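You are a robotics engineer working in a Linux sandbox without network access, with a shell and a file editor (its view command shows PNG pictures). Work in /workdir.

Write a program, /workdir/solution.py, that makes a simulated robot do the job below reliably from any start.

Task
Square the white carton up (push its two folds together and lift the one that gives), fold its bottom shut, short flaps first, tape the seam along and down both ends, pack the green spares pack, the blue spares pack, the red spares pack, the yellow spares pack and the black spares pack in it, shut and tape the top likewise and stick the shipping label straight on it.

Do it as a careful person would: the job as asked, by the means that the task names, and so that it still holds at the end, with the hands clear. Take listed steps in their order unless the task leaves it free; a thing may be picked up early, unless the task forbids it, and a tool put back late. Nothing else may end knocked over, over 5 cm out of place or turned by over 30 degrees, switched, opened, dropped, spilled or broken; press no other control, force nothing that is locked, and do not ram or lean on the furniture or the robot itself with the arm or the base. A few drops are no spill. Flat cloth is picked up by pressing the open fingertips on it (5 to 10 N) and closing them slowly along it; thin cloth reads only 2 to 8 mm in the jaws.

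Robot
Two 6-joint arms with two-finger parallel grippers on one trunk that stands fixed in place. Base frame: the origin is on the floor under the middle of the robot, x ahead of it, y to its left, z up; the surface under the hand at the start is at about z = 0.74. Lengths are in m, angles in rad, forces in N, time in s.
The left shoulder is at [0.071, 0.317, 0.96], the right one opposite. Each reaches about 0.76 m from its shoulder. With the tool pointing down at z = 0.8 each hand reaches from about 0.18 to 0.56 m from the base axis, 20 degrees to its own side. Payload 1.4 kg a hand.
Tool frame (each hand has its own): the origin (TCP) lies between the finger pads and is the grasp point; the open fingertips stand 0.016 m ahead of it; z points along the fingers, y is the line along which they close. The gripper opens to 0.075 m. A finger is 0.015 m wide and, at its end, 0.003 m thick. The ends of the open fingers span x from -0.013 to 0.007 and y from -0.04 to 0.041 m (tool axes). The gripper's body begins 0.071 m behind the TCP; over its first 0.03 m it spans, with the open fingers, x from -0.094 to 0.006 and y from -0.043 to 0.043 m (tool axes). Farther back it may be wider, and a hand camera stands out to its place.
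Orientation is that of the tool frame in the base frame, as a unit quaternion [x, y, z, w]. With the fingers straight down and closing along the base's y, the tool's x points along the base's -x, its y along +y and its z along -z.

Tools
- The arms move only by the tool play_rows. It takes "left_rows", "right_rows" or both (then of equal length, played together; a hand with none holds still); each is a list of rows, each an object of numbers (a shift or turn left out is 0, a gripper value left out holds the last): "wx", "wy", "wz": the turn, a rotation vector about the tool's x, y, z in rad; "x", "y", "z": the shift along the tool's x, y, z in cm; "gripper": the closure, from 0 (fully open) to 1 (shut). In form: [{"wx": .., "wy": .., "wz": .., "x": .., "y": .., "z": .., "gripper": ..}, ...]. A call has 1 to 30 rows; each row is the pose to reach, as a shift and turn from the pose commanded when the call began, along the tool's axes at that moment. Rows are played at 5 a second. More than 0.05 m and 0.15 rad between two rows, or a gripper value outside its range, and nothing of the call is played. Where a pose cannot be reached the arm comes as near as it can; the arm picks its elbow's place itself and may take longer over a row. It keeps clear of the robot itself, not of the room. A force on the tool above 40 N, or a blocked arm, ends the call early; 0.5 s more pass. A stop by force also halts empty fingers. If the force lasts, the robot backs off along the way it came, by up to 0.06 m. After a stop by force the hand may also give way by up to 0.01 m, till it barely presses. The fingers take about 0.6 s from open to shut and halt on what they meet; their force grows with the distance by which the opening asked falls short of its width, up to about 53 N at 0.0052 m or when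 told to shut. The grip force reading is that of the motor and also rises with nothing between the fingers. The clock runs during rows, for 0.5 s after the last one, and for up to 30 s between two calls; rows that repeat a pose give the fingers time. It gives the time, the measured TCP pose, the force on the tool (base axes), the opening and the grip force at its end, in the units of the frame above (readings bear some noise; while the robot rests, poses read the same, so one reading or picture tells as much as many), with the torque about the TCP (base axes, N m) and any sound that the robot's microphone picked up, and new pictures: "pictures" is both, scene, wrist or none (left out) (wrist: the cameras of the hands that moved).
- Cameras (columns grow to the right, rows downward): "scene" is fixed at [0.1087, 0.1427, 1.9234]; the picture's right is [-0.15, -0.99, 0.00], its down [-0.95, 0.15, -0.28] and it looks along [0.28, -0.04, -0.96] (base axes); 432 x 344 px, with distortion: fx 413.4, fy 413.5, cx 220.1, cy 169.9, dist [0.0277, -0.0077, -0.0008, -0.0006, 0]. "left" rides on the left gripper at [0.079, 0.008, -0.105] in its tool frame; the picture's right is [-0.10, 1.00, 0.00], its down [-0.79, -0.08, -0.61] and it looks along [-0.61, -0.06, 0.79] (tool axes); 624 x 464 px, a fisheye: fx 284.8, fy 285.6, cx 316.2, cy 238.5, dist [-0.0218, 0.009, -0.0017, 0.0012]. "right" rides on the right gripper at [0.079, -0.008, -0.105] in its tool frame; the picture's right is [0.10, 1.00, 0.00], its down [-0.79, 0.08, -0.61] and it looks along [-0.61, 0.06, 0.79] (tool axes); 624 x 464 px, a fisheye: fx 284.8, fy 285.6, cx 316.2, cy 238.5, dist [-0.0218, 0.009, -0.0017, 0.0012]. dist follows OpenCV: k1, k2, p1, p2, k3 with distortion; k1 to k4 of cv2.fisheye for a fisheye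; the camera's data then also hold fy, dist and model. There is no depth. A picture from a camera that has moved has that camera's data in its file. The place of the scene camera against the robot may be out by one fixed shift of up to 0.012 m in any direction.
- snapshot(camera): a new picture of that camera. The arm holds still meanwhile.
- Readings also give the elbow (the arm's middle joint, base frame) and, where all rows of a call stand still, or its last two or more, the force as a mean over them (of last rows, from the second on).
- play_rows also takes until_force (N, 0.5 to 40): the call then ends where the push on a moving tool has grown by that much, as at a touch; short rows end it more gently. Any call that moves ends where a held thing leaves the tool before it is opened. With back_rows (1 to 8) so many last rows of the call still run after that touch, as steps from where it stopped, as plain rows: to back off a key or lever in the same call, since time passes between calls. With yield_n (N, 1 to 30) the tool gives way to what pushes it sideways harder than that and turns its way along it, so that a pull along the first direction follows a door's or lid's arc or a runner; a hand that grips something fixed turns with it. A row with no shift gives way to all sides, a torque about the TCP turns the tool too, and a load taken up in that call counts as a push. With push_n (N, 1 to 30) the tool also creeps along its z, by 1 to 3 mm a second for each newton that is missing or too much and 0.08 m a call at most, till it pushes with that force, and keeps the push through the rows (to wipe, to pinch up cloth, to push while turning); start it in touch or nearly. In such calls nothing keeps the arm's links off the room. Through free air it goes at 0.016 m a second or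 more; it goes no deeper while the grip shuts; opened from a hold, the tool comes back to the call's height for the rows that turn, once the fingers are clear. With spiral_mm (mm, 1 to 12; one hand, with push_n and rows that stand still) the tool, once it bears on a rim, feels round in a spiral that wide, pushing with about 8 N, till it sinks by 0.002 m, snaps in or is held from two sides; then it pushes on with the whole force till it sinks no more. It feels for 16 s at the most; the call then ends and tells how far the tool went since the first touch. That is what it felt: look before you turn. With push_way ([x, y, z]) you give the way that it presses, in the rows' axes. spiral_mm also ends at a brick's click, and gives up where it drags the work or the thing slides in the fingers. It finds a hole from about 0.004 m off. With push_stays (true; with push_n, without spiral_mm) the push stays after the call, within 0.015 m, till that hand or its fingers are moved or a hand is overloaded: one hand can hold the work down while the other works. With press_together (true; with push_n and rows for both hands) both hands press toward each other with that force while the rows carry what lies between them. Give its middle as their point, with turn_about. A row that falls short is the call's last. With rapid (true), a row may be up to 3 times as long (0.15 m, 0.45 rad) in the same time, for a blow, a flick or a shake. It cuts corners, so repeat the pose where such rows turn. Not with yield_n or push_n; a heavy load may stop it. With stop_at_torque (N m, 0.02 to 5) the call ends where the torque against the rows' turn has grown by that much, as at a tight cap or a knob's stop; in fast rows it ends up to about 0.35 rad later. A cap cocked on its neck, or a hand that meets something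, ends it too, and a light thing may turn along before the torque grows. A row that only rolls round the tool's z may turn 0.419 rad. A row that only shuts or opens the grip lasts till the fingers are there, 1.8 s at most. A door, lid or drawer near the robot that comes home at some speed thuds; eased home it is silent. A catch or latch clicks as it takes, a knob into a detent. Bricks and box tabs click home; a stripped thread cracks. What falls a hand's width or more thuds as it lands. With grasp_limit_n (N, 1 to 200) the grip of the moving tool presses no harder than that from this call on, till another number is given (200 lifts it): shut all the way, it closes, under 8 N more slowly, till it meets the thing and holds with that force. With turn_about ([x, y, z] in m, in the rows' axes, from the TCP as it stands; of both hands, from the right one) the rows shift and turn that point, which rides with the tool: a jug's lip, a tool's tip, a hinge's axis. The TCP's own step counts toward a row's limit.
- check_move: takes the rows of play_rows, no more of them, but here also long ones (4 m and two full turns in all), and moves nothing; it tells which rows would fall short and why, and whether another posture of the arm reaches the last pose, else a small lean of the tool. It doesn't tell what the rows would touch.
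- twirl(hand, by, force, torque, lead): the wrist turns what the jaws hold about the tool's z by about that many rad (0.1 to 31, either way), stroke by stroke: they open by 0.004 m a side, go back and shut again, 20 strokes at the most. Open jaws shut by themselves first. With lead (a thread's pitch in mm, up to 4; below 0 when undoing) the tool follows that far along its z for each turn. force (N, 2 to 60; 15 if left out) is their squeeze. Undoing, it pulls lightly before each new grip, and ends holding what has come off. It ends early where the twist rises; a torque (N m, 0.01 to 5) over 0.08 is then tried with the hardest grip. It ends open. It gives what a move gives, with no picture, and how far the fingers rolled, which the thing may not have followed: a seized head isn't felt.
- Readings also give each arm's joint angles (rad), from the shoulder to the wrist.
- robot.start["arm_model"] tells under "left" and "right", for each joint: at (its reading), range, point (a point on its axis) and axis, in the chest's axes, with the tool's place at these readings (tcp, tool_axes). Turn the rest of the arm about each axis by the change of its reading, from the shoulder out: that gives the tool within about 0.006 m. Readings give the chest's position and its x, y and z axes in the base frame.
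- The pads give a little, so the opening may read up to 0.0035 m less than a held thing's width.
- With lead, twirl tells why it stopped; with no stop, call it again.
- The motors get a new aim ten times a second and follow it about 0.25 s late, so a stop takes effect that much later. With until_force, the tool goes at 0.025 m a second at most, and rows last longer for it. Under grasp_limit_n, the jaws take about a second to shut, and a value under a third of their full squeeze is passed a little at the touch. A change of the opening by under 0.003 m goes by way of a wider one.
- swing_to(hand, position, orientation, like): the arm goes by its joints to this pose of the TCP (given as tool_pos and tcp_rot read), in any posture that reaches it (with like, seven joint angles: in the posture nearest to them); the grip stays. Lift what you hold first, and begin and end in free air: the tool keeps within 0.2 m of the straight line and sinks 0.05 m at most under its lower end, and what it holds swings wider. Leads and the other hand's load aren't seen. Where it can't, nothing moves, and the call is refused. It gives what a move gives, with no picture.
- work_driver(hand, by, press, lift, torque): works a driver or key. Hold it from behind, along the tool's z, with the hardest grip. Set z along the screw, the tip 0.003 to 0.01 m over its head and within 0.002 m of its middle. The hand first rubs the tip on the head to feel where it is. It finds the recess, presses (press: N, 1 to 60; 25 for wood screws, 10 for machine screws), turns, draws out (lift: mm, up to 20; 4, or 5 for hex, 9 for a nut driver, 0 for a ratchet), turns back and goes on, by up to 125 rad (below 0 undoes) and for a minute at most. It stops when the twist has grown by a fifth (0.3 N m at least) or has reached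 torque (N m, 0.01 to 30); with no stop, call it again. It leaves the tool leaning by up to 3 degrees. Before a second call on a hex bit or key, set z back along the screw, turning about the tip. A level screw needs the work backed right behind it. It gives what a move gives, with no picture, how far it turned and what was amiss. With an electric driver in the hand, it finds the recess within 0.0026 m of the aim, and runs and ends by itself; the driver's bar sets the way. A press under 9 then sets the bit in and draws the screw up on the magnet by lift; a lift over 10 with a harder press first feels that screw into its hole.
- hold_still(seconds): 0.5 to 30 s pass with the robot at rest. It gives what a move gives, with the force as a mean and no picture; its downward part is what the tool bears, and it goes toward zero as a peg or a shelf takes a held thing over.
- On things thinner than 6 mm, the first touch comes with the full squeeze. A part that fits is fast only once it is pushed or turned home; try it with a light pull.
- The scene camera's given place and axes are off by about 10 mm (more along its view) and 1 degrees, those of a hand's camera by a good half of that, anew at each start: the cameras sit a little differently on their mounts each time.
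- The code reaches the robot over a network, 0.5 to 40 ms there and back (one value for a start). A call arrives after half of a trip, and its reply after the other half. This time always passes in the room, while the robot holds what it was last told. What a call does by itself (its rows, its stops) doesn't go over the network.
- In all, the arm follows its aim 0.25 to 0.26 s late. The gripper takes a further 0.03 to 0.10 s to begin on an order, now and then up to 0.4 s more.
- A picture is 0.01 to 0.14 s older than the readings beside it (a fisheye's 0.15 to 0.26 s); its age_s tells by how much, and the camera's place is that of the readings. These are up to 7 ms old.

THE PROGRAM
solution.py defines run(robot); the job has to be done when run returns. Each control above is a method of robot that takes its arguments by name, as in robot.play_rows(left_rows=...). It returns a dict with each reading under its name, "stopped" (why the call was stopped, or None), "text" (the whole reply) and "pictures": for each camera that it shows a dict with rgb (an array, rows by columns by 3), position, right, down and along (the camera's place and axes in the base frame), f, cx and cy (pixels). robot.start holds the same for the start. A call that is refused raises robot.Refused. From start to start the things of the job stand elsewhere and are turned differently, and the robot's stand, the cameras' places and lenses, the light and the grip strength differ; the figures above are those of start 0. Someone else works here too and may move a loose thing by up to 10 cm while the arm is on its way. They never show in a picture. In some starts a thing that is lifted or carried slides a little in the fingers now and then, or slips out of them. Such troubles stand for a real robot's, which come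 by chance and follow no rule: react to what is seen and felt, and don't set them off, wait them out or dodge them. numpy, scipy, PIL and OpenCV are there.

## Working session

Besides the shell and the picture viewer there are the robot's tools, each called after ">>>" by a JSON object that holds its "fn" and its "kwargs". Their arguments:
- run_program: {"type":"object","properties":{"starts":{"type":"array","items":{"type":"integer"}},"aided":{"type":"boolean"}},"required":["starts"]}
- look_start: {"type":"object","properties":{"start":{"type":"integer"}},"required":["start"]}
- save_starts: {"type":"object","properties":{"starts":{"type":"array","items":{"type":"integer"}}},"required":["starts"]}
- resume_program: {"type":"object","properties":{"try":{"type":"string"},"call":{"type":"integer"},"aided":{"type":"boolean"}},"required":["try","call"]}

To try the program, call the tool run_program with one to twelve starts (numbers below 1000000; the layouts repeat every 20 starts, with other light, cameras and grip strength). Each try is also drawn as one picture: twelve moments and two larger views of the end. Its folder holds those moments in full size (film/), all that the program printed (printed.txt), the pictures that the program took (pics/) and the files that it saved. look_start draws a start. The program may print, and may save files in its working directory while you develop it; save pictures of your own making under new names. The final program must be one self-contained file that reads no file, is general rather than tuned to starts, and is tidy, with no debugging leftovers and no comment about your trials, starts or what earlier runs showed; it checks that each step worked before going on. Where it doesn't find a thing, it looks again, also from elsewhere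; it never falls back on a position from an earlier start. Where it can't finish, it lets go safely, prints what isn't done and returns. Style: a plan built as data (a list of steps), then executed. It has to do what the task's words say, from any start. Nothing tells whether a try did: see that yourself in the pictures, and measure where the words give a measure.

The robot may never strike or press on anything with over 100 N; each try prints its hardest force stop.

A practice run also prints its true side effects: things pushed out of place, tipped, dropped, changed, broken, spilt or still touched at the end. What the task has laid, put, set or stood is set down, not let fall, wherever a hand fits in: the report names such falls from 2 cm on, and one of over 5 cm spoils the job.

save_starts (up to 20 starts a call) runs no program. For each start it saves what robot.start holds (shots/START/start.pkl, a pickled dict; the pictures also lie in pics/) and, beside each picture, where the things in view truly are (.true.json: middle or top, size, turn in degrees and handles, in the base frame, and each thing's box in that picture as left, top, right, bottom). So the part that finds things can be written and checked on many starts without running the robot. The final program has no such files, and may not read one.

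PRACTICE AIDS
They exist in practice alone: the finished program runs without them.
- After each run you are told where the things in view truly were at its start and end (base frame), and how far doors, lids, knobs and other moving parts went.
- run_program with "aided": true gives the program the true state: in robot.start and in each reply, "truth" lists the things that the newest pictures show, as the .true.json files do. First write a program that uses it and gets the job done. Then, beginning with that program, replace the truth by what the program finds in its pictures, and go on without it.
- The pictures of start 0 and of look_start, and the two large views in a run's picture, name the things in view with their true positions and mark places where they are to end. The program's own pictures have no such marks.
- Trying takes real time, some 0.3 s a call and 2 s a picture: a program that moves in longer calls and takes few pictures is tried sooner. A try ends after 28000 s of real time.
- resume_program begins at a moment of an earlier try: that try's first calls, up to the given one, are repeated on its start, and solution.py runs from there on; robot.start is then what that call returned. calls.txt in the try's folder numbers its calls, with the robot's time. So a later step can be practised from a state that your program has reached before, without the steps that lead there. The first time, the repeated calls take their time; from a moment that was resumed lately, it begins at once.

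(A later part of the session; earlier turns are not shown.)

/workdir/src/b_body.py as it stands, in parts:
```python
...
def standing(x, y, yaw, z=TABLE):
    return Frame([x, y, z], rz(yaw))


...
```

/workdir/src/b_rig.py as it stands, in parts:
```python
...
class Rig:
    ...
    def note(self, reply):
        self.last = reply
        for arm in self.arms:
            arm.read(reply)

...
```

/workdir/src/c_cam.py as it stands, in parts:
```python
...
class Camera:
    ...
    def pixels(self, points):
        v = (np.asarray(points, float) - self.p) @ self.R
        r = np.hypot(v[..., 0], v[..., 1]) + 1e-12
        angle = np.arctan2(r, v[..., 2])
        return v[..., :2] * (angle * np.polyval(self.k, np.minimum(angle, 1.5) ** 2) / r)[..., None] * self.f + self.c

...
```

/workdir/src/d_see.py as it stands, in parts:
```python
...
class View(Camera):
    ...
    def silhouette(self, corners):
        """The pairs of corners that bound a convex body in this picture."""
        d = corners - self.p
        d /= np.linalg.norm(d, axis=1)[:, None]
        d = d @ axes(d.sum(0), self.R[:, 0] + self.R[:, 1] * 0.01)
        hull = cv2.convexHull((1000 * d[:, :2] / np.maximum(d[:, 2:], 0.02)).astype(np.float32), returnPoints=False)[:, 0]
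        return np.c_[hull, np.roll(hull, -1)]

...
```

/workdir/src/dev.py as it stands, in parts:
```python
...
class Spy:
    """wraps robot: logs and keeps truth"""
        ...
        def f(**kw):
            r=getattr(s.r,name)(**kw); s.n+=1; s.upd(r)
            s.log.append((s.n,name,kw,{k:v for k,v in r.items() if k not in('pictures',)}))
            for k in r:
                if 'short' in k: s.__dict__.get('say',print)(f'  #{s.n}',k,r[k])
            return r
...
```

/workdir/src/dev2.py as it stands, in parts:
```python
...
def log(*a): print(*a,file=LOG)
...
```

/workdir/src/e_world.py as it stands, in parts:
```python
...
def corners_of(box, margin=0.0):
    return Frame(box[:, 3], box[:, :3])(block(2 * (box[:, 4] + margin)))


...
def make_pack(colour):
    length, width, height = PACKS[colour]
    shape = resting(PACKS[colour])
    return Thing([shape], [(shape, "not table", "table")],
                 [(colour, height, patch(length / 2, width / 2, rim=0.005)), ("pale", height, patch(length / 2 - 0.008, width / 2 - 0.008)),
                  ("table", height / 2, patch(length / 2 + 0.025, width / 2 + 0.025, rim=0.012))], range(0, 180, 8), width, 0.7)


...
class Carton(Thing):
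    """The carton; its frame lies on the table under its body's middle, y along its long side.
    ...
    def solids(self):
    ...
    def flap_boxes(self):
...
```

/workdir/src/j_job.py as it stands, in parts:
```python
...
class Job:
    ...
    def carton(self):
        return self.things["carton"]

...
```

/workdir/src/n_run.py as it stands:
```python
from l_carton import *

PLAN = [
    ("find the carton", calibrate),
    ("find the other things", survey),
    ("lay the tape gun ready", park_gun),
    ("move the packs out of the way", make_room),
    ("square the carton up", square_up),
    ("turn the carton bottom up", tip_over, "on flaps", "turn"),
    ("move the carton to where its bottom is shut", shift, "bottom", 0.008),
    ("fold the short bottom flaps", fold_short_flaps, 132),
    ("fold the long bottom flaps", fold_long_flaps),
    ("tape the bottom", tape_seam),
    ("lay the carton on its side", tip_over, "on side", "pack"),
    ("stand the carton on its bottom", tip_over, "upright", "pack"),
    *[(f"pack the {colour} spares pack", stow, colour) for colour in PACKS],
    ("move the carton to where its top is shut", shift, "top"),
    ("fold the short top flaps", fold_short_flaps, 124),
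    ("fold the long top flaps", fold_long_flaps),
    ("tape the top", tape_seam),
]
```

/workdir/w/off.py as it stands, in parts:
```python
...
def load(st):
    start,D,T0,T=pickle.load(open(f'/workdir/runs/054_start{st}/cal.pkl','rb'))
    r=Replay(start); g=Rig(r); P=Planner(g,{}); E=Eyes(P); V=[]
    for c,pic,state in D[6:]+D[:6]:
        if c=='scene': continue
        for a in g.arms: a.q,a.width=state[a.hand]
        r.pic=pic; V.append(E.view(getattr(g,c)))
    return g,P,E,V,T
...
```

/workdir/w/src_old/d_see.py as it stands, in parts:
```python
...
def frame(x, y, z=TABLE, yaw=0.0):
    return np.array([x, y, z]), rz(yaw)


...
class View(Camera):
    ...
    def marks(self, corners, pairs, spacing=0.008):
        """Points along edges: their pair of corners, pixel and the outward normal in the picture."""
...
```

>>> {"fn": "resume_program", "kwargs": {"try": "055_start30", "call": 134, "aided": true}}

```text
start 30: the program ran to its end; ended at 355 s after 50 calls; force stops 0; side effects: none; picture: runs/056_start30/film.png
truly, at the start (base frame, m): white carton middle [0.377, 0.076, 0.742], turned -105.0 degrees; spares pack middle [0.359, 0.288, 0.76], turned -14.0 degrees; white carton inside top [0.334, 0.088, 0.828], turned -105.0 degrees; spares pack middle [0.606, 0.267, 0.756], turned -89.0 degrees; spares pack middle [0.566, 0.017, 0.753], turned -98.0 degrees; spares pack middle [0.275, 0.375, 0.755], turned 42.0 degrees; spares pack middle [0.641, 0.06, 0.752], turned 118.0 degrees; shipping label middle [0.45, -0.461, 0.815], turned -114.0 degrees; white carton left bottom flap middle [0.3, 0.133, 0.749], turned to 0.0 degrees (shut 90.0, open 0.0); white carton left wall middle [0.386, 0.11, 0.749], turned to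 2.0 degrees (shut 90.0, open 0.0); red tape gun middle [0.413, -0.306, 0.769], turned 2.0 degrees; label feeder middle [0.473, -0.471, 0.777], turned -114.0 degrees; white carton front bottom flap middle [0.287, 0.1, 0.742], turned to 0.0 degrees (shut 90.0, open 0.0); white carton left top flap middle [0.473, 0.086, 0.749], turned to 0.0 degrees (shut 90.0, open 0.0); white carton front top flap middle [0.468, 0.051, 0.742], turned to 0.0 degrees (shut 90.0, open 0.0); white carton right wall middle [0.324, -0.122, 0.745], turned to 2.0 degrees (shut 90.0, open 0.0)
truly, at the end (base frame, m): white carton middle [0.334, 0.004, 0.876], turned -91.0 degrees; spares pack middle [0.357, 0.451, 0.76], turned -90.0 degrees; white carton inside top [0.421, 0.002, 0.921], turned -91.0 degrees; spares pack middle [0.556, 0.324, 0.756], turned -90.0 degrees; spares pack middle [0.532, 0.451, 0.753], turned -59.0 degrees; spares pack middle [0.275, 0.375, 0.755], turned 42.0 degrees; spares pack middle [0.382, 0.297, 0.752], turned 121.0 degrees; shipping label middle [0.45, -0.461, 0.815], turned -114.0 degrees; white carton right bottom flap middle [0.419, -0.12, 0.966], turned to -0.0 degrees (shut 90.0, open 0.0); white carton front bottom flap middle [0.334, 0.004, 0.97], turned to 0.1 degrees (shut 90.0, open 0.0); white carton right wall middle [0.419, -0.12, 0.876], turned to 89.9 degrees (shut 90.0, open 0.0); white carton back bottom flap middle [0.508, 0.0, 0.97], turned to 0.0 degrees (shut 90.0, open 0.0); white carton left bottom flap middle [0.423, 0.124, 0.966], turned to -0.0 degrees (shut 90.0, open 0.0); white carton right top flap middle [0.419, -0.12, 0.787], turned to -0.0 degrees (shut 90.0, open 0.0); white carton back wall middle [0.508, 0.0, 0.876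], turned to 90.1 degrees (shut 90.0, open 0.0); white carton left wall middle [0.423, 0.124, 0.876], turned to 89.9 degrees (shut 90.0, open 0.0)
truly, parts that move: white carton left bottom flap turns from 90 (shut) to 0 (open) degrees: 0 at the start, 0 to 0 on the way, -0 at the end; white carton left wall turns from 90 (shut) to 0 (open) degrees: 2 at the start, 2 to 132.8 on the way, 89.9 at the end; white carton front bottom flap turns from 90 (shut) to 0 (open) degrees: 0 at the start, 0 to 0.1 on the way, 0.1 at the end; white carton left top flap turns from 90 (shut) to 0 (open) degrees: 0 at the start, 0 to 0 on the way, -0 at the end; white carton front top flap turns from 90 (shut) to 0 (open) degrees: 0 at the start, 0 to 0.1 on the way, 0.1 at the end; white carton right wall turns from 90 (shut) to 0 (open) degrees: 2 at the start, 2 to 132.8 on the way, 89.9 at the end; white carton right top flap turns from 90 (shut) to 0 (open) degrees: -0 at the start, -0 to -0 on the way, -0 at the end; white carton right bottom flap turns from 90 (shut) to 0 (open) degrees: -0 at the start, -0 to -0 on the way, -0 at the end
4#166 
 ['tip_over:59', 'unclamp:46', 'find_carton:138'] Trouble('the carton is not to be seen as it should be (on flaps)')
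t 355.2 real 69
```

```bash
cd /workdir && cat > w/rp.py <<'EOF'
"""offline replay of a run's views"""
import sys; sys.path[:0]=['/workdir/src','/workdir/w']
from dev2 import *
import json
class Run:
    def __init__(s,name):
        s.d=d=sorted(glob.glob(f'/workdir/runs/{name}*'))[-1]; s.log=pickle.load(open(d+'/log.pkl','rb')); s.marks=pickle.load(open(d+'/job.pkl','rb'))
        snaps=[e for e in s.log if e[1]=='snapshot']; fs=sorted(glob.glob(d+'/pics/*.png'),key=lambda f:int(os.path.basename(f).split('_')[0]))[-len(snaps):]
        s.file={e[0]:f for e,f in zip(snaps,fs)}; s.hand={e[0]:e[2]['camera'] for e in snaps}
    def job(s,n):
        m=[m for m in s.marks if m[3]<=n] or s.marks[:1]; j=pickle.loads(m[-1][2]); j.rig.robot=s; return j
    def truth(s,n):
        class R: start={'truth':[t for e in s.log if e[0]<=n for t in e[3].get('truth',[])]}; Refused=None
        return {**s.marks[0][4],**Spy(R).T}
    def snapshot(s,camera): return {'pictures':{camera:s.pic}}
    def view(s,j,n):
        j.rig.note([e[3] for e in s.log if e[0]<=n and 'clock' in e[3] and 'left_tool_pos' in e[3]][-1]); f=s.file[n]
        s.pic=json.load(open(f[:-4]+'.json')); s.pic['rgb']=cv2.imread(f)[...,::-1]; s.pic.setdefault('f',s.pic.get('fx')); s.n=n
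        return j.eyes.view(getattr(j,s.hand[n]))
def wire(im,v,corners,col):
    for a,b in corners[v.silhouette(corners)]: cv2.polylines(im,[np.int32(v.pixels(np.linspace(a,b,12))*8)],0,col,1,cv2.LINE_AA,3)
def bgr(v): return np.ascontiguousarray(v.rgb[...,::-1])
def out(ims,cols=2,sc=.8):
    ims=[cv2.resize(i if i.ndim==3 else cv2.cvtColor(i,8),None,fx=sc,fy=sc,interpolation=cv2.INTER_AREA) for i in ims]
    while len(ims)%cols: ims.append(ims[0]*0)
    cv2.imwrite('/workdir/w/a.png',np.vstack([np.hstack(ims[i:i+cols]) for i in range(0,len(ims),cols)]))
def true_pack(T,c): p=make_pack(c); p.frame=standing(*T[c]['centre'][:2],rad(T[c]['yaw'])); return p
EOF
cat > w/t.py <<'EOF'
from rp import *
r=Run('055_start32'); j=r.job(112); ims=[]
for n in(110,112):
    v=r.view(j,n); im=bgr(v); T=r.truth(n)
    for c in PACKS: p=true_pack(T,c); wire(im,v,p.frame(p.solids[0]),(255,0,255))
    wire(im,v,j.carton.frame(j.carton.solids[0]),(0,0,255)); ims.append(im)
r=Run('056'); j=r.job(180); ns=[n for n in r.file if n>172][:2]; print(ns)
for n in ns:
    v=r.view(j,n); im=bgr(v); c=Carton(standing(.421,.002,rad(-1)),'on flaps'); wire(im,v,c.frame(c.solids[0]),(0,0,255))
    for b in c.flap_boxes(): wire(im,v,corners_of(b),(255,0,0))
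    im[v.clear==0]//=2; ims.append(im)
out(ims)
EOF
cd w; python3 t.py; grep -A14 "unclamp:46" ../runs/056_start30/trace.txt | head -12
```

```text
[175, 176]
#174 t=343 unclamp:46 L e[ 0  0 -2] F[ 1  2 -2] w60.2 m0.17 R e[-2  0 -1] F[ 3 -2 -1] w59.7 m0.22  
   fit [44.] 2
   #176 misfit 0.071 on flaps [ 0.42  -0.005] -6.8
   fit [44.] 2
   #176 misfit 0.071 on flaps [ 0.42  -0.005] -6.6
   fit [19.] 2
   fit [13.] 2
   fit [44.] 2
   #176 misfit 0.070 on flaps [ 0.42  -0.005] -6.6
   fit [1.] 2
   fit [10.] 2
   fit [16.] 2
```

View /workdir/w/a.png

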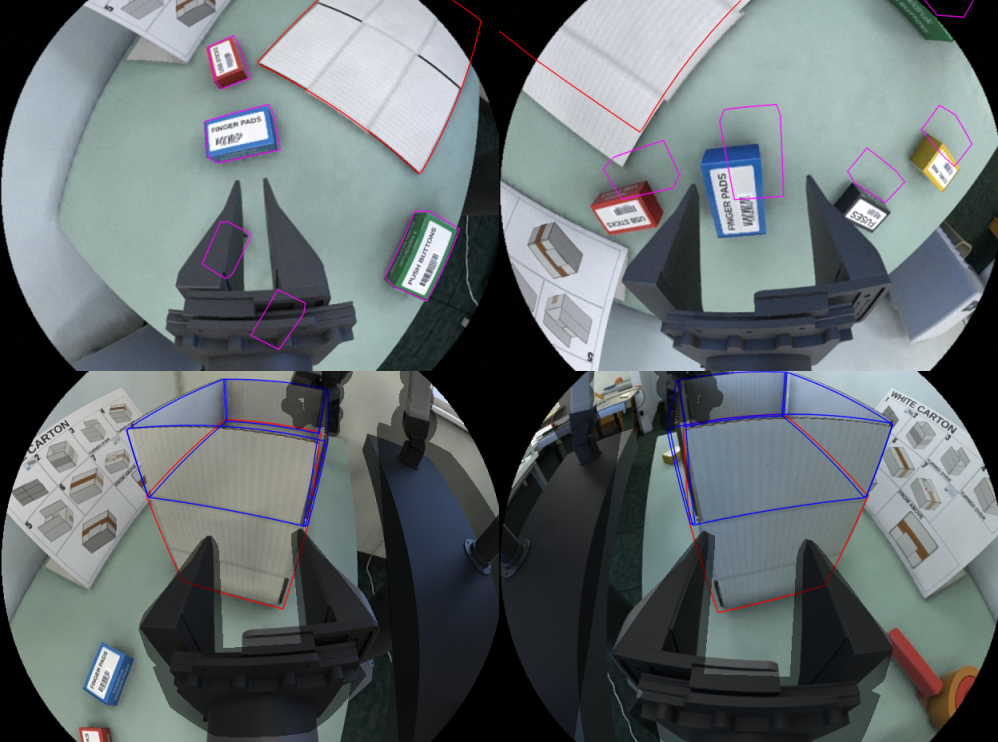

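```bash
cd /workdir && ls && ls src w && wc -l src/*.py && cat src/a_base.py src/b_body.py
```

```text
pics
runs
shots
solution.py
src
start0
w
src:
__pycache__
a_base.py
b_body.py
b_rig.py
c_cam.py
d_see.py
dev.py
dev2.py
e_world.py
f_plan.py
g_eyes.py
h_poses.py
i_layout.py
j_job.py
k_table.py
l_carton.py
n_run.py

w:
__pycache__
a.png
all.png
c.py
cal.py
cal0.pkl
cal12.pkl
cal19.pkl
cal2.py
cal3.py
cal4.py
cal5.py
cal7.pkl
calb0.pkl
calb12.pkl
calb19.pkl
calb7.pkl
common.py
dry.py
dry2.py
ed.py
errors.pkl
ex.py
exp_label.py
exp_long.py
exp_square.py
exp_turn.py
k.py
lay.py
layouts.pkl
lg.py
m.py
mklay.py
off.py
ortho.py
rp.py
s0.png
show.py
src_old
src_old2
sv.py
sv2.py
t.py
tab.py
tp.py
tr.py
u.py
  106 src/a_base.py
   73 src/b_body.py
  182 src/b_rig.py
   29 src/c_cam.py
  169 src/d_see.py
   61 src/dev.py
   59 src/dev2.py
  181 src/e_world.py
  156 src/f_plan.py
  143 src/g_eyes.py
  135 src/h_poses.py
  130 src/i_layout.py
  104 src/j_job.py
  147 src/k_table.py
  145 src/l_carton.py
   21 src/n_run.py
 1841 total
from itertools import chain, product

import numpy as np
import cv2
from scipy.spatial.transform import Rotation as Rot

X, Y, UP = np.eye(3)
TABLE = 0.74
SIDE = {"left": 1.0, "right": -1.0}
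UPPER, FORE, FORE_BEND, WRIST, HAND, CRANK = 0.264, 0.2522, 0.2401, 0.074, 0.1663, 0.044
Q_LOW = np.array([-2.5, -1.53, 0.27, -1.53, -1.53, -2.05])
Q_HIGH = np.array([2.5, 2.05, 3.05, 1.53, 1.53, 2.05])
rad = np.radians


def unit(v):
    v = np.asarray(v, float)
    return v / np.linalg.norm(v)


def rot(axis, angle):
    return cv2.Rodrigues(unit(axis) * float(angle))[0]


def rx(a):
    c, s = np.cos(a), np.sin(a)
    return np.array([[1, 0, 0], [0, c, -s], [0, s, c]])


def ry(a):
    c, s = np.cos(a), np.sin(a)
    return np.array([[c, 0, s], [0, 1, 0], [-s, 0, c]])


def rz(a):
    c, s = np.cos(a), np.sin(a)
    return np.array([[c, -s, 0], [s, c, 0], [0, 0, 1]])


def turned(v):
    return cv2.Rodrigues(np.asarray(v, float))[0]


def rotvec(R):
    return Rot.from_matrix(R).as_rotvec()


def wrap(a, period=2 * np.pi):
    return (a + period / 2) % period - period / 2


def axes(z, x=None, y=None):
    """Tool axes from the way the fingers point and a rough x or y."""
    z = unit(z)
    if x is None:
        x = np.cross(y, z)
    x = unit(np.asarray(x, float) - z * np.dot(x, z))
    return np.c_[x, np.cross(z, x), z]


def arm_base(hand):
    return np.array([0.06, 0.3 * SIDE[hand], 0.96])


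def arm_points(hand, q):
    """Shoulder, elbow, two wrist points and TCP, and the tool's axes."""
    turn = rz(q[0])
    shoulder = arm_base(hand) + turn[:, 0] * 0.02
    elbow = shoulder + turn @ ry(q[1])[:, 2] * UPPER
    wrist = elbow + turn @ ry(q[1] + q[2] - FORE_BEND)[:, 2] * FORE
    R = turn @ ry(q[1] + q[2] + q[3])
    knuckle = wrist + R[:, 2] * WRIST
    R = R @ rx(q[4]) @ rz(q[5])
    return np.array([shoulder, elbow, wrist, knuckle, knuckle + R @ [CRANK, 0, HAND]]), R


def joints_for(hand, p, R):
    """Joint angles for a tool pose, and a measure of the reach to spare (below 0: too far)."""
    w = p - R @ [CRANK, 0, HAND] - arm_base(hand)
    yaw = np.arctan2(w[1], w[0])
    M = rz(-yaw) @ R
    pitch = np.arctan2(M[0, 2], M[2, 2]) % (2 * np.pi)
    if pitch > 1.75 * np.pi:
        pitch -= 2 * np.pi
    lean = -np.arcsin(np.clip(M[1, 2], -1, 1))
    roll = np.arctan2(M[1, 0], M[1, 1])
    r = np.hypot(w[0], w[1]) - 0.02 - WRIST * np.sin(pitch)
    h = w[2] - WRIST * np.cos(pitch)
    c = (r * r + h * h - UPPER ** 2 - FORE ** 2) / (2 * UPPER * FORE)
    bend = np.arccos(np.clip(c, -1, 1))
    lift = np.arctan2(r, h) - np.arctan2(FORE * np.sin(bend), UPPER + FORE * np.cos(bend))
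    q = np.array([yaw, lift, bend + FORE_BEND, pitch - lift - bend - FORE_BEND, lean, roll])
    return q, 3 * (1 - c)


def joint_torques(hand, q, point, force):
    """What a force at a point of the tool (tool axes) amounts to at the joints."""
    P, R = arm_points(hand, q)
    across = rz(q[0])[:, 1]
    lines = [UP, across, across, across, R @ rz(-q[5])[:, 0], R[:, 2]]
    moments = np.cross(P[4] + R @ point - [arm_base(hand), P[0], P[1], P[2], P[3], P[3]], force)
    return np.einsum("ij,ij->i", lines, moments)


DOWN = axes(-UP, [-1, 0, 0])
TIP = np.array([0.0, 0.0, 0.016])
from a_base import *

FINGER = np.array([[0.002, 0.0015, 0.013, 0.003], [-0.005, 0.0015, 0.013, 0.003], [-0.018, 0.002, -0.003, 0.003],
                   [0.003, 0.004, -0.02, 0.004], [-0.033, 0.003, -0.02, 0.004], [0, 0.01, -0.04, 0.006],
                   [-0.055, 0.006, -0.042, 0.006], [0, 0.018, -0.062, 0.008], [-0.045, 0.018, -0.062, 0.008],
                   [-0.089, 0.012, -0.058, 0.008]])
PALM = np.array([[x, y, -0.082, 0.011] for x in (-0.084, -0.004) for y in (-0.033, 0, 0.033)]
                + [[-CRANK, 0, -0.095, 0.03], [-CRANK, 0, -0.125, 0.03], [-CRANK, 0, -HAND, 0.035],
                   [0.01, 0, -0.128, 0.007], [0.045, 0, -0.128, 0.007], [0.087, 0, -0.12, 0.018]])


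class Frame:
    """A place and axes in the base frame."""

    def __init__(self, p, R=np.eye(3)):
        self.p, self.R = np.array(p, float), R
        self.yaw = np.arctan2(R[1, 0], R[0, 0])

    def __call__(self, points):
        return np.asarray(points, float) @ self.R.T + self.p

    def local(self, points):
        return (np.asarray(points, float) - self.p) @ self.R

    def then(self, p=(0, 0, 0), R=np.eye(3)):
        return Frame(self(p), self.R @ R)

    def toward(self, other, share):
        return Frame(self.p + share * (other.p - self.p), self.R @ turned(share * rotvec(self.R.T @ other.R)))

    def box(self, size, middle=(0, 0, 0), R=np.eye(3)):
        return np.c_[self.R @ R, self(middle), np.asarray(size) / 2]

    def balls(self, balls):
        return np.c_[self(balls[:, :3]), balls[:, 3]]


def standing(x, y, yaw, z=TABLE):
    return Frame([x, y, z], rz(yaw))


def hand_balls(width):
    """Balls (middle and radius, tool axes) that outline a hand opened this wide."""
    finger = FINGER + [0, width / 2, 0, 0]
    return np.r_[finger, finger * [1, -1, 1, 1], PALM]


def arm_balls(hand, q, tool):
    """Balls that outline an arm, followed by those that ride with its tool."""
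    (shoulder, elbow, wrist, knuckle, tcp), R = arm_points(hand, q)
    swivel = rz(q[0])
    ridge = elbow - swivel @ ry(q[1] + q[2])[:, 0] * 0.06
    housing = Frame(knuckle, swivel @ ry(q[1] + q[2] + q[3]))([[-0.064, 0, -0.032], [-0.066, 0, -0.002]])
    middles = [shoulder + (elbow - shoulder) * k for k in (0, 0.25, 0.5, 0.75, 1)]
    middles += [ridge + (wrist - ridge) * k for k in (0.2, 0.4, 0.6, 0.8, 1)] + list(housing)
    radii = [0.055, 0.038, 0.038, 0.038, 0.052, 0.042, 0.035, 0.035, 0.035, 0.04, 0.03, 0.031]
    return np.r_[np.c_[middles, radii], Frame(tcp, R).balls(tool)]


def box_gaps(balls, boxes):
    """The distance of each ball from the nearest box."""
    boxes = np.asarray(boxes)
    d = np.abs((balls[None, :, :3] - boxes[:, None, :, 3]) @ boxes[:, :, :3]) - boxes[:, None, :, 4]
    return (np.linalg.norm(np.maximum(d, 0), axis=2) + np.minimum(d.max(2), 0)).min(0) - balls[:, 3]


def ball_gaps(balls, others):
    """The distance of each ball from the nearest of the others."""
    return (np.linalg.norm(balls[:, None, :3] - others[:, :3], axis=2) - others[:, 3]).min(1) - balls[:, 3]


BASE = Frame([0, 0, 0])
TRUNK = [BASE.box([0.28, 0.88, 0.03], [0, 0, 0.885]), BASE.box([0.09, 0.09, 1.5], [-0.05, 0, 0.75]), BASE.box([0.2, 0.28, 0.16], [-0.04, 0, 1.45])]
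```

```bash
cd /workdir && cat src/b_rig.py src/c_cam.py
```

```text
from a_base import *

STIFFNESS = np.array([250.0, 250.0, 250.0, 12.0, 12.0, 10.0])
STICTION = rad([0.08, 0.2, 0.2, 0.45, 0.55, 0.45])
NOTHING = np.zeros((0, 4))
JAWS = 0.075


def opening(closure):
    return JAWS * (1 - closure)


def closure_for(width):
    return float(np.clip(1 - width / JAWS, 0, 1))


class Trouble(Exception):
    """A step did not come out as it should."""


class Goal:
    """A tool pose, given by where a point of the tool is to be, with the push it gives there and the closure."""

    def __init__(self, spot, R, point=(0, 0, 0), push=(0, 0, 0), grip=None):
        self.spot, self.R, self.grip = np.array(spot, float), R, grip
        self.point, self.push = np.array(point, float), np.array(push, float)
        self.p = self.spot - R @ self.point

    def but(self, shift=(0, 0, 0), **changes):
        return Goal(**{"spot": self.spot + shift, "R": self.R, "point": self.point, "push": self.push, **changes})

    def toward(self, other, share):
        mix = lambda a, b: a + share * (b - a)
        return Goal(mix(self.p + self.R @ other.point, other.spot), self.R @ turned(share * rotvec(self.R.T @ other.R)),
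                    other.point, mix(self.push, other.push), other.grip)


class Arm:
    """One arm: how its readings are off, what it carries and what it was last told."""

    def __init__(self, hand, reply):
        self.hand, self.side = hand, SIDE[hand]
        self.errors = np.zeros(15)
        self.load, self.burden = None, NOTHING
        self.drag = np.zeros(6)
        self.read(reply)
        self.told = None
        self.aim = self.q
        self.goal = Goal(*self.pose())
        camera, (p, R) = reply["pictures"][hand], self.reading
        self.eye = R.T @ (camera["position"] - p), R.T @ axes(camera["along"], camera["right"])

    def read(self, reply):
        self.reading = np.array(reply[self.hand + "_tool_pos"]), Rot.from_quat(reply[self.hand + "_tcp_rot"]).as_matrix()
        self.q = joints_for(self.hand, *self.reading)[0]
        self.width = reply[self.hand + "_gripper_width"]

    def pose(self, q=None, errors=None):
        """Where the tool truly is at these motor angles."""
        errors = self.errors if errors is None else errors
        P, R = arm_points(self.hand, (self.q if q is None else q) + errors[:6])
        return P[4] + errors[6:9], R

    def camera(self, q, errors=None):
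        errors = self.errors if errors is None else errors
        p, R = self.pose(q, errors)
        return p + R @ (self.eye[0] + errors[9:12]), R @ self.eye[1] @ turned(errors[12:])

    def where(self, point=TIP):
        p, R = self.pose()
        return p + R @ point

    def motors(self, goal):
        """Motor angles for a goal, and their least margin to a limit."""
        q, spare = joints_for(self.hand, goal.p - self.errors[6:9], goal.R)
        q = q - self.errors[:6]
        return q, min(np.min(q - Q_LOW), np.min(Q_HIGH - q)) + min(spare, 0)

    def margin(self, goal):
        return self.motors(goal)[1]

    def order(self, goal):
        """The pose to ask for, so that the soft joints come to rest at the goal."""
        q, margin = self.motors(goal)
        if margin < -0.06:
            raise Trouble(f"the {self.hand} hand does not reach {goal.spot.round(3)}")
        torque = joint_torques(self.hand, q + self.errors[:6], goal.point, goal.push)
        if self.load:
            torque = torque + joint_torques(self.hand, q + self.errors[:6], self.load[1], UP * self.load[0])
        self.drag = np.clip(self.drag + 3 * (q - self.aim), -STICTION, STICTION)
        self.aim = q
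        P, R = arm_points(self.hand, np.clip(q + torque / STIFFNESS + self.drag, Q_LOW - 0.01, Q_HIGH + 0.01))
        return P[4], R


class Rig:
    """Both arms, moved by goals in the base frame."""

    def __init__(self, robot):
        self.robot = robot
        self.left, self.right = self.arms = [Arm(hand, robot.start) for hand in SIDE]

    def other(self, arm):
        return self.right if arm is self.left else self.left

    def note(self, reply):
        self.last = reply
        for arm in self.arms:
            arm.read(reply)

    def swing(self, arm, goal):
        """Go to a goal by the joints; from then on the commanded pose is known."""
        p, R = arm.order(goal)
        self.note(self.robot.swing_to(hand=arm.hand, position=p.tolist(), orientation=Rot.from_matrix(R).as_quat().tolist()))
        self.check_stop([arm])
        arm.told, arm.goal = (p, R), goal

    def check_stop(self, arms):
        if self.last["stopped"]:
            for arm in arms:
                arm.told, arm.aim, arm.goal = arm.reading, arm.q, Goal(*arm.pose())
            raise Trouble("the move was stopped: " + self.last["stopped"])

    def between(self, arm, a, b, share, by_joints):
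        goal = a.toward(b, share)
        if by_joints and share < 1:
            qa, qb = arm.motors(a)[0], arm.motors(b)[0]
            p, R = arm.pose(qa + share * (qb - qa))
            goal = Goal(p + R @ goal.point, R, goal.point, goal.push, goal.grip)
        return goal

    def move(self, goals, speed=0.15, spin=0.65, by_joints=False, rest=0, **options):
        """Take each arm through its goals, all arms in step."""
        goals = {arm: [arm.goal] + (g if isinstance(g, list) else [g]) for arm, g in goals.items()}
        paths = {arm: [] for arm in goals}
        for k in range(1, max(map(len, goals.values()))):
            legs = {arm: (g[min(k - 1, len(g) - 1)], g[min(k, len(g) - 1)]) for arm, g in goals.items()}
            seconds = 0.2
            for arm, leg in legs.items():
                probe = [self.between(arm, *leg, share, by_joints) for share in np.linspace(0, 1, 7 if by_joints else 2)]
                for a, b in zip(probe, probe[1:]):
                    seconds = max(seconds, (len(probe) - 1) * max(np.linalg.norm(b.p - a.p) / speed, np.linalg.norm(rotvec(a.R.T @ b.R)) / spin))
            n = int(np.ceil(5 * seconds - 1e-6))
            for arm, leg in legs.items():
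                paths[arm] += [self.between(arm, *leg, (i + 1) / n, by_joints) for i in range(n)]
        self.play({arm: path + path[-1:] * rest for arm, path in paths.items()}, **options)

    def play(self, paths, **options):
        for arm in paths:
            if arm.told is None:
                self.swing(arm, arm.goal.but(UP * 0.003))
        steps, before = [], {arm: Goal(*arm.told) for arm in paths}
        for goals in zip(*paths.values()):
            now = {arm: Goal(*arm.order(goal), grip=goal.grip) for arm, goal in zip(paths, goals)}
            n = int(1 + max(max(np.linalg.norm(now[arm].p - before[arm].p) / 0.049,
                                np.linalg.norm(rotvec(before[arm].R.T @ now[arm].R)) / 0.147) for arm in paths))
            steps += [{arm: before[arm].toward(now[arm], (i + 1) / n) for arm in paths} for i in range(n)]
            before = now
        while steps:
            rows = {arm.hand + "_rows": [] for arm in paths}
            count = 0
            for step in steps[:30]:
                turns = {arm: rotvec(arm.told[1].T @ step[arm].R) for arm in paths}
                if max(map(np.linalg.norm, turns.values())) > 2.6:
                    break
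                count += 1
                for arm, goal in step.items():
                    values = [*(100 * arm.told[1].T @ (goal.p - arm.told[0])), *turns[arm]] + [goal.grip] * (goal.grip is not None)
                    rows[arm.hand + "_rows"].append(dict(zip(("x", "y", "z", "wx", "wy", "wz", "gripper"), map(float, values))))
            self.note(self.robot.play_rows(**rows, **options))
            self.check_stop(paths)
            for arm, goal in steps[count - 1].items():
                arm.told = goal.p, goal.R
            steps = steps[count:]
        for arm, path in paths.items():
            arm.goal = path[-1].but()

    def wait(self, seconds):
        self.note(self.robot.hold_still(seconds=seconds))

    def grip(self, closure, *arms, **options):
        self.play({arm: [arm.goal.but(grip=closure)] for arm in arms}, **options)
from a_base import *


class Camera:
    """A fisheye picture with its lens and its place in the base frame."""

    def __init__(self, picture, p, R):
        self.rgb, self.p, self.R = np.ascontiguousarray(picture["rgb"]), p, R
        self.f = np.array([picture["f"], picture.get("fy", picture["f"])])
        self.c = np.array([picture["cx"], picture["cy"]])
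        self.k = np.r_[1, picture.get("dist", [])][::-1]

    def pixels(self, points):
        v = (np.asarray(points, float) - self.p) @ self.R
        r = np.hypot(v[..., 0], v[..., 1]) + 1e-12
        angle = np.arctan2(r, v[..., 2])
        return v[..., :2] * (angle * np.polyval(self.k, np.minimum(angle, 1.5) ** 2) / r)[..., None] * self.f + self.c

    def rays(self, pixels):
        """Unit rays through pixels, in the camera's axes."""
        n = (pixels - self.c) / self.f
        angle = r = np.linalg.norm(n, axis=1) + 1e-12
        for _ in range(6):
            angle = r / np.polyval(self.k, np.minimum(angle, 1.5) ** 2)
        return np.c_[n * (np.sin(angle) / r)[:, None], np.cos(angle)]

    def sample(self, points, image):
        uv = self.pixels(points).astype(np.float32)
        return cv2.remap(image, uv[..., 0], uv[..., 1], cv2.INTER_LINEAR)
```

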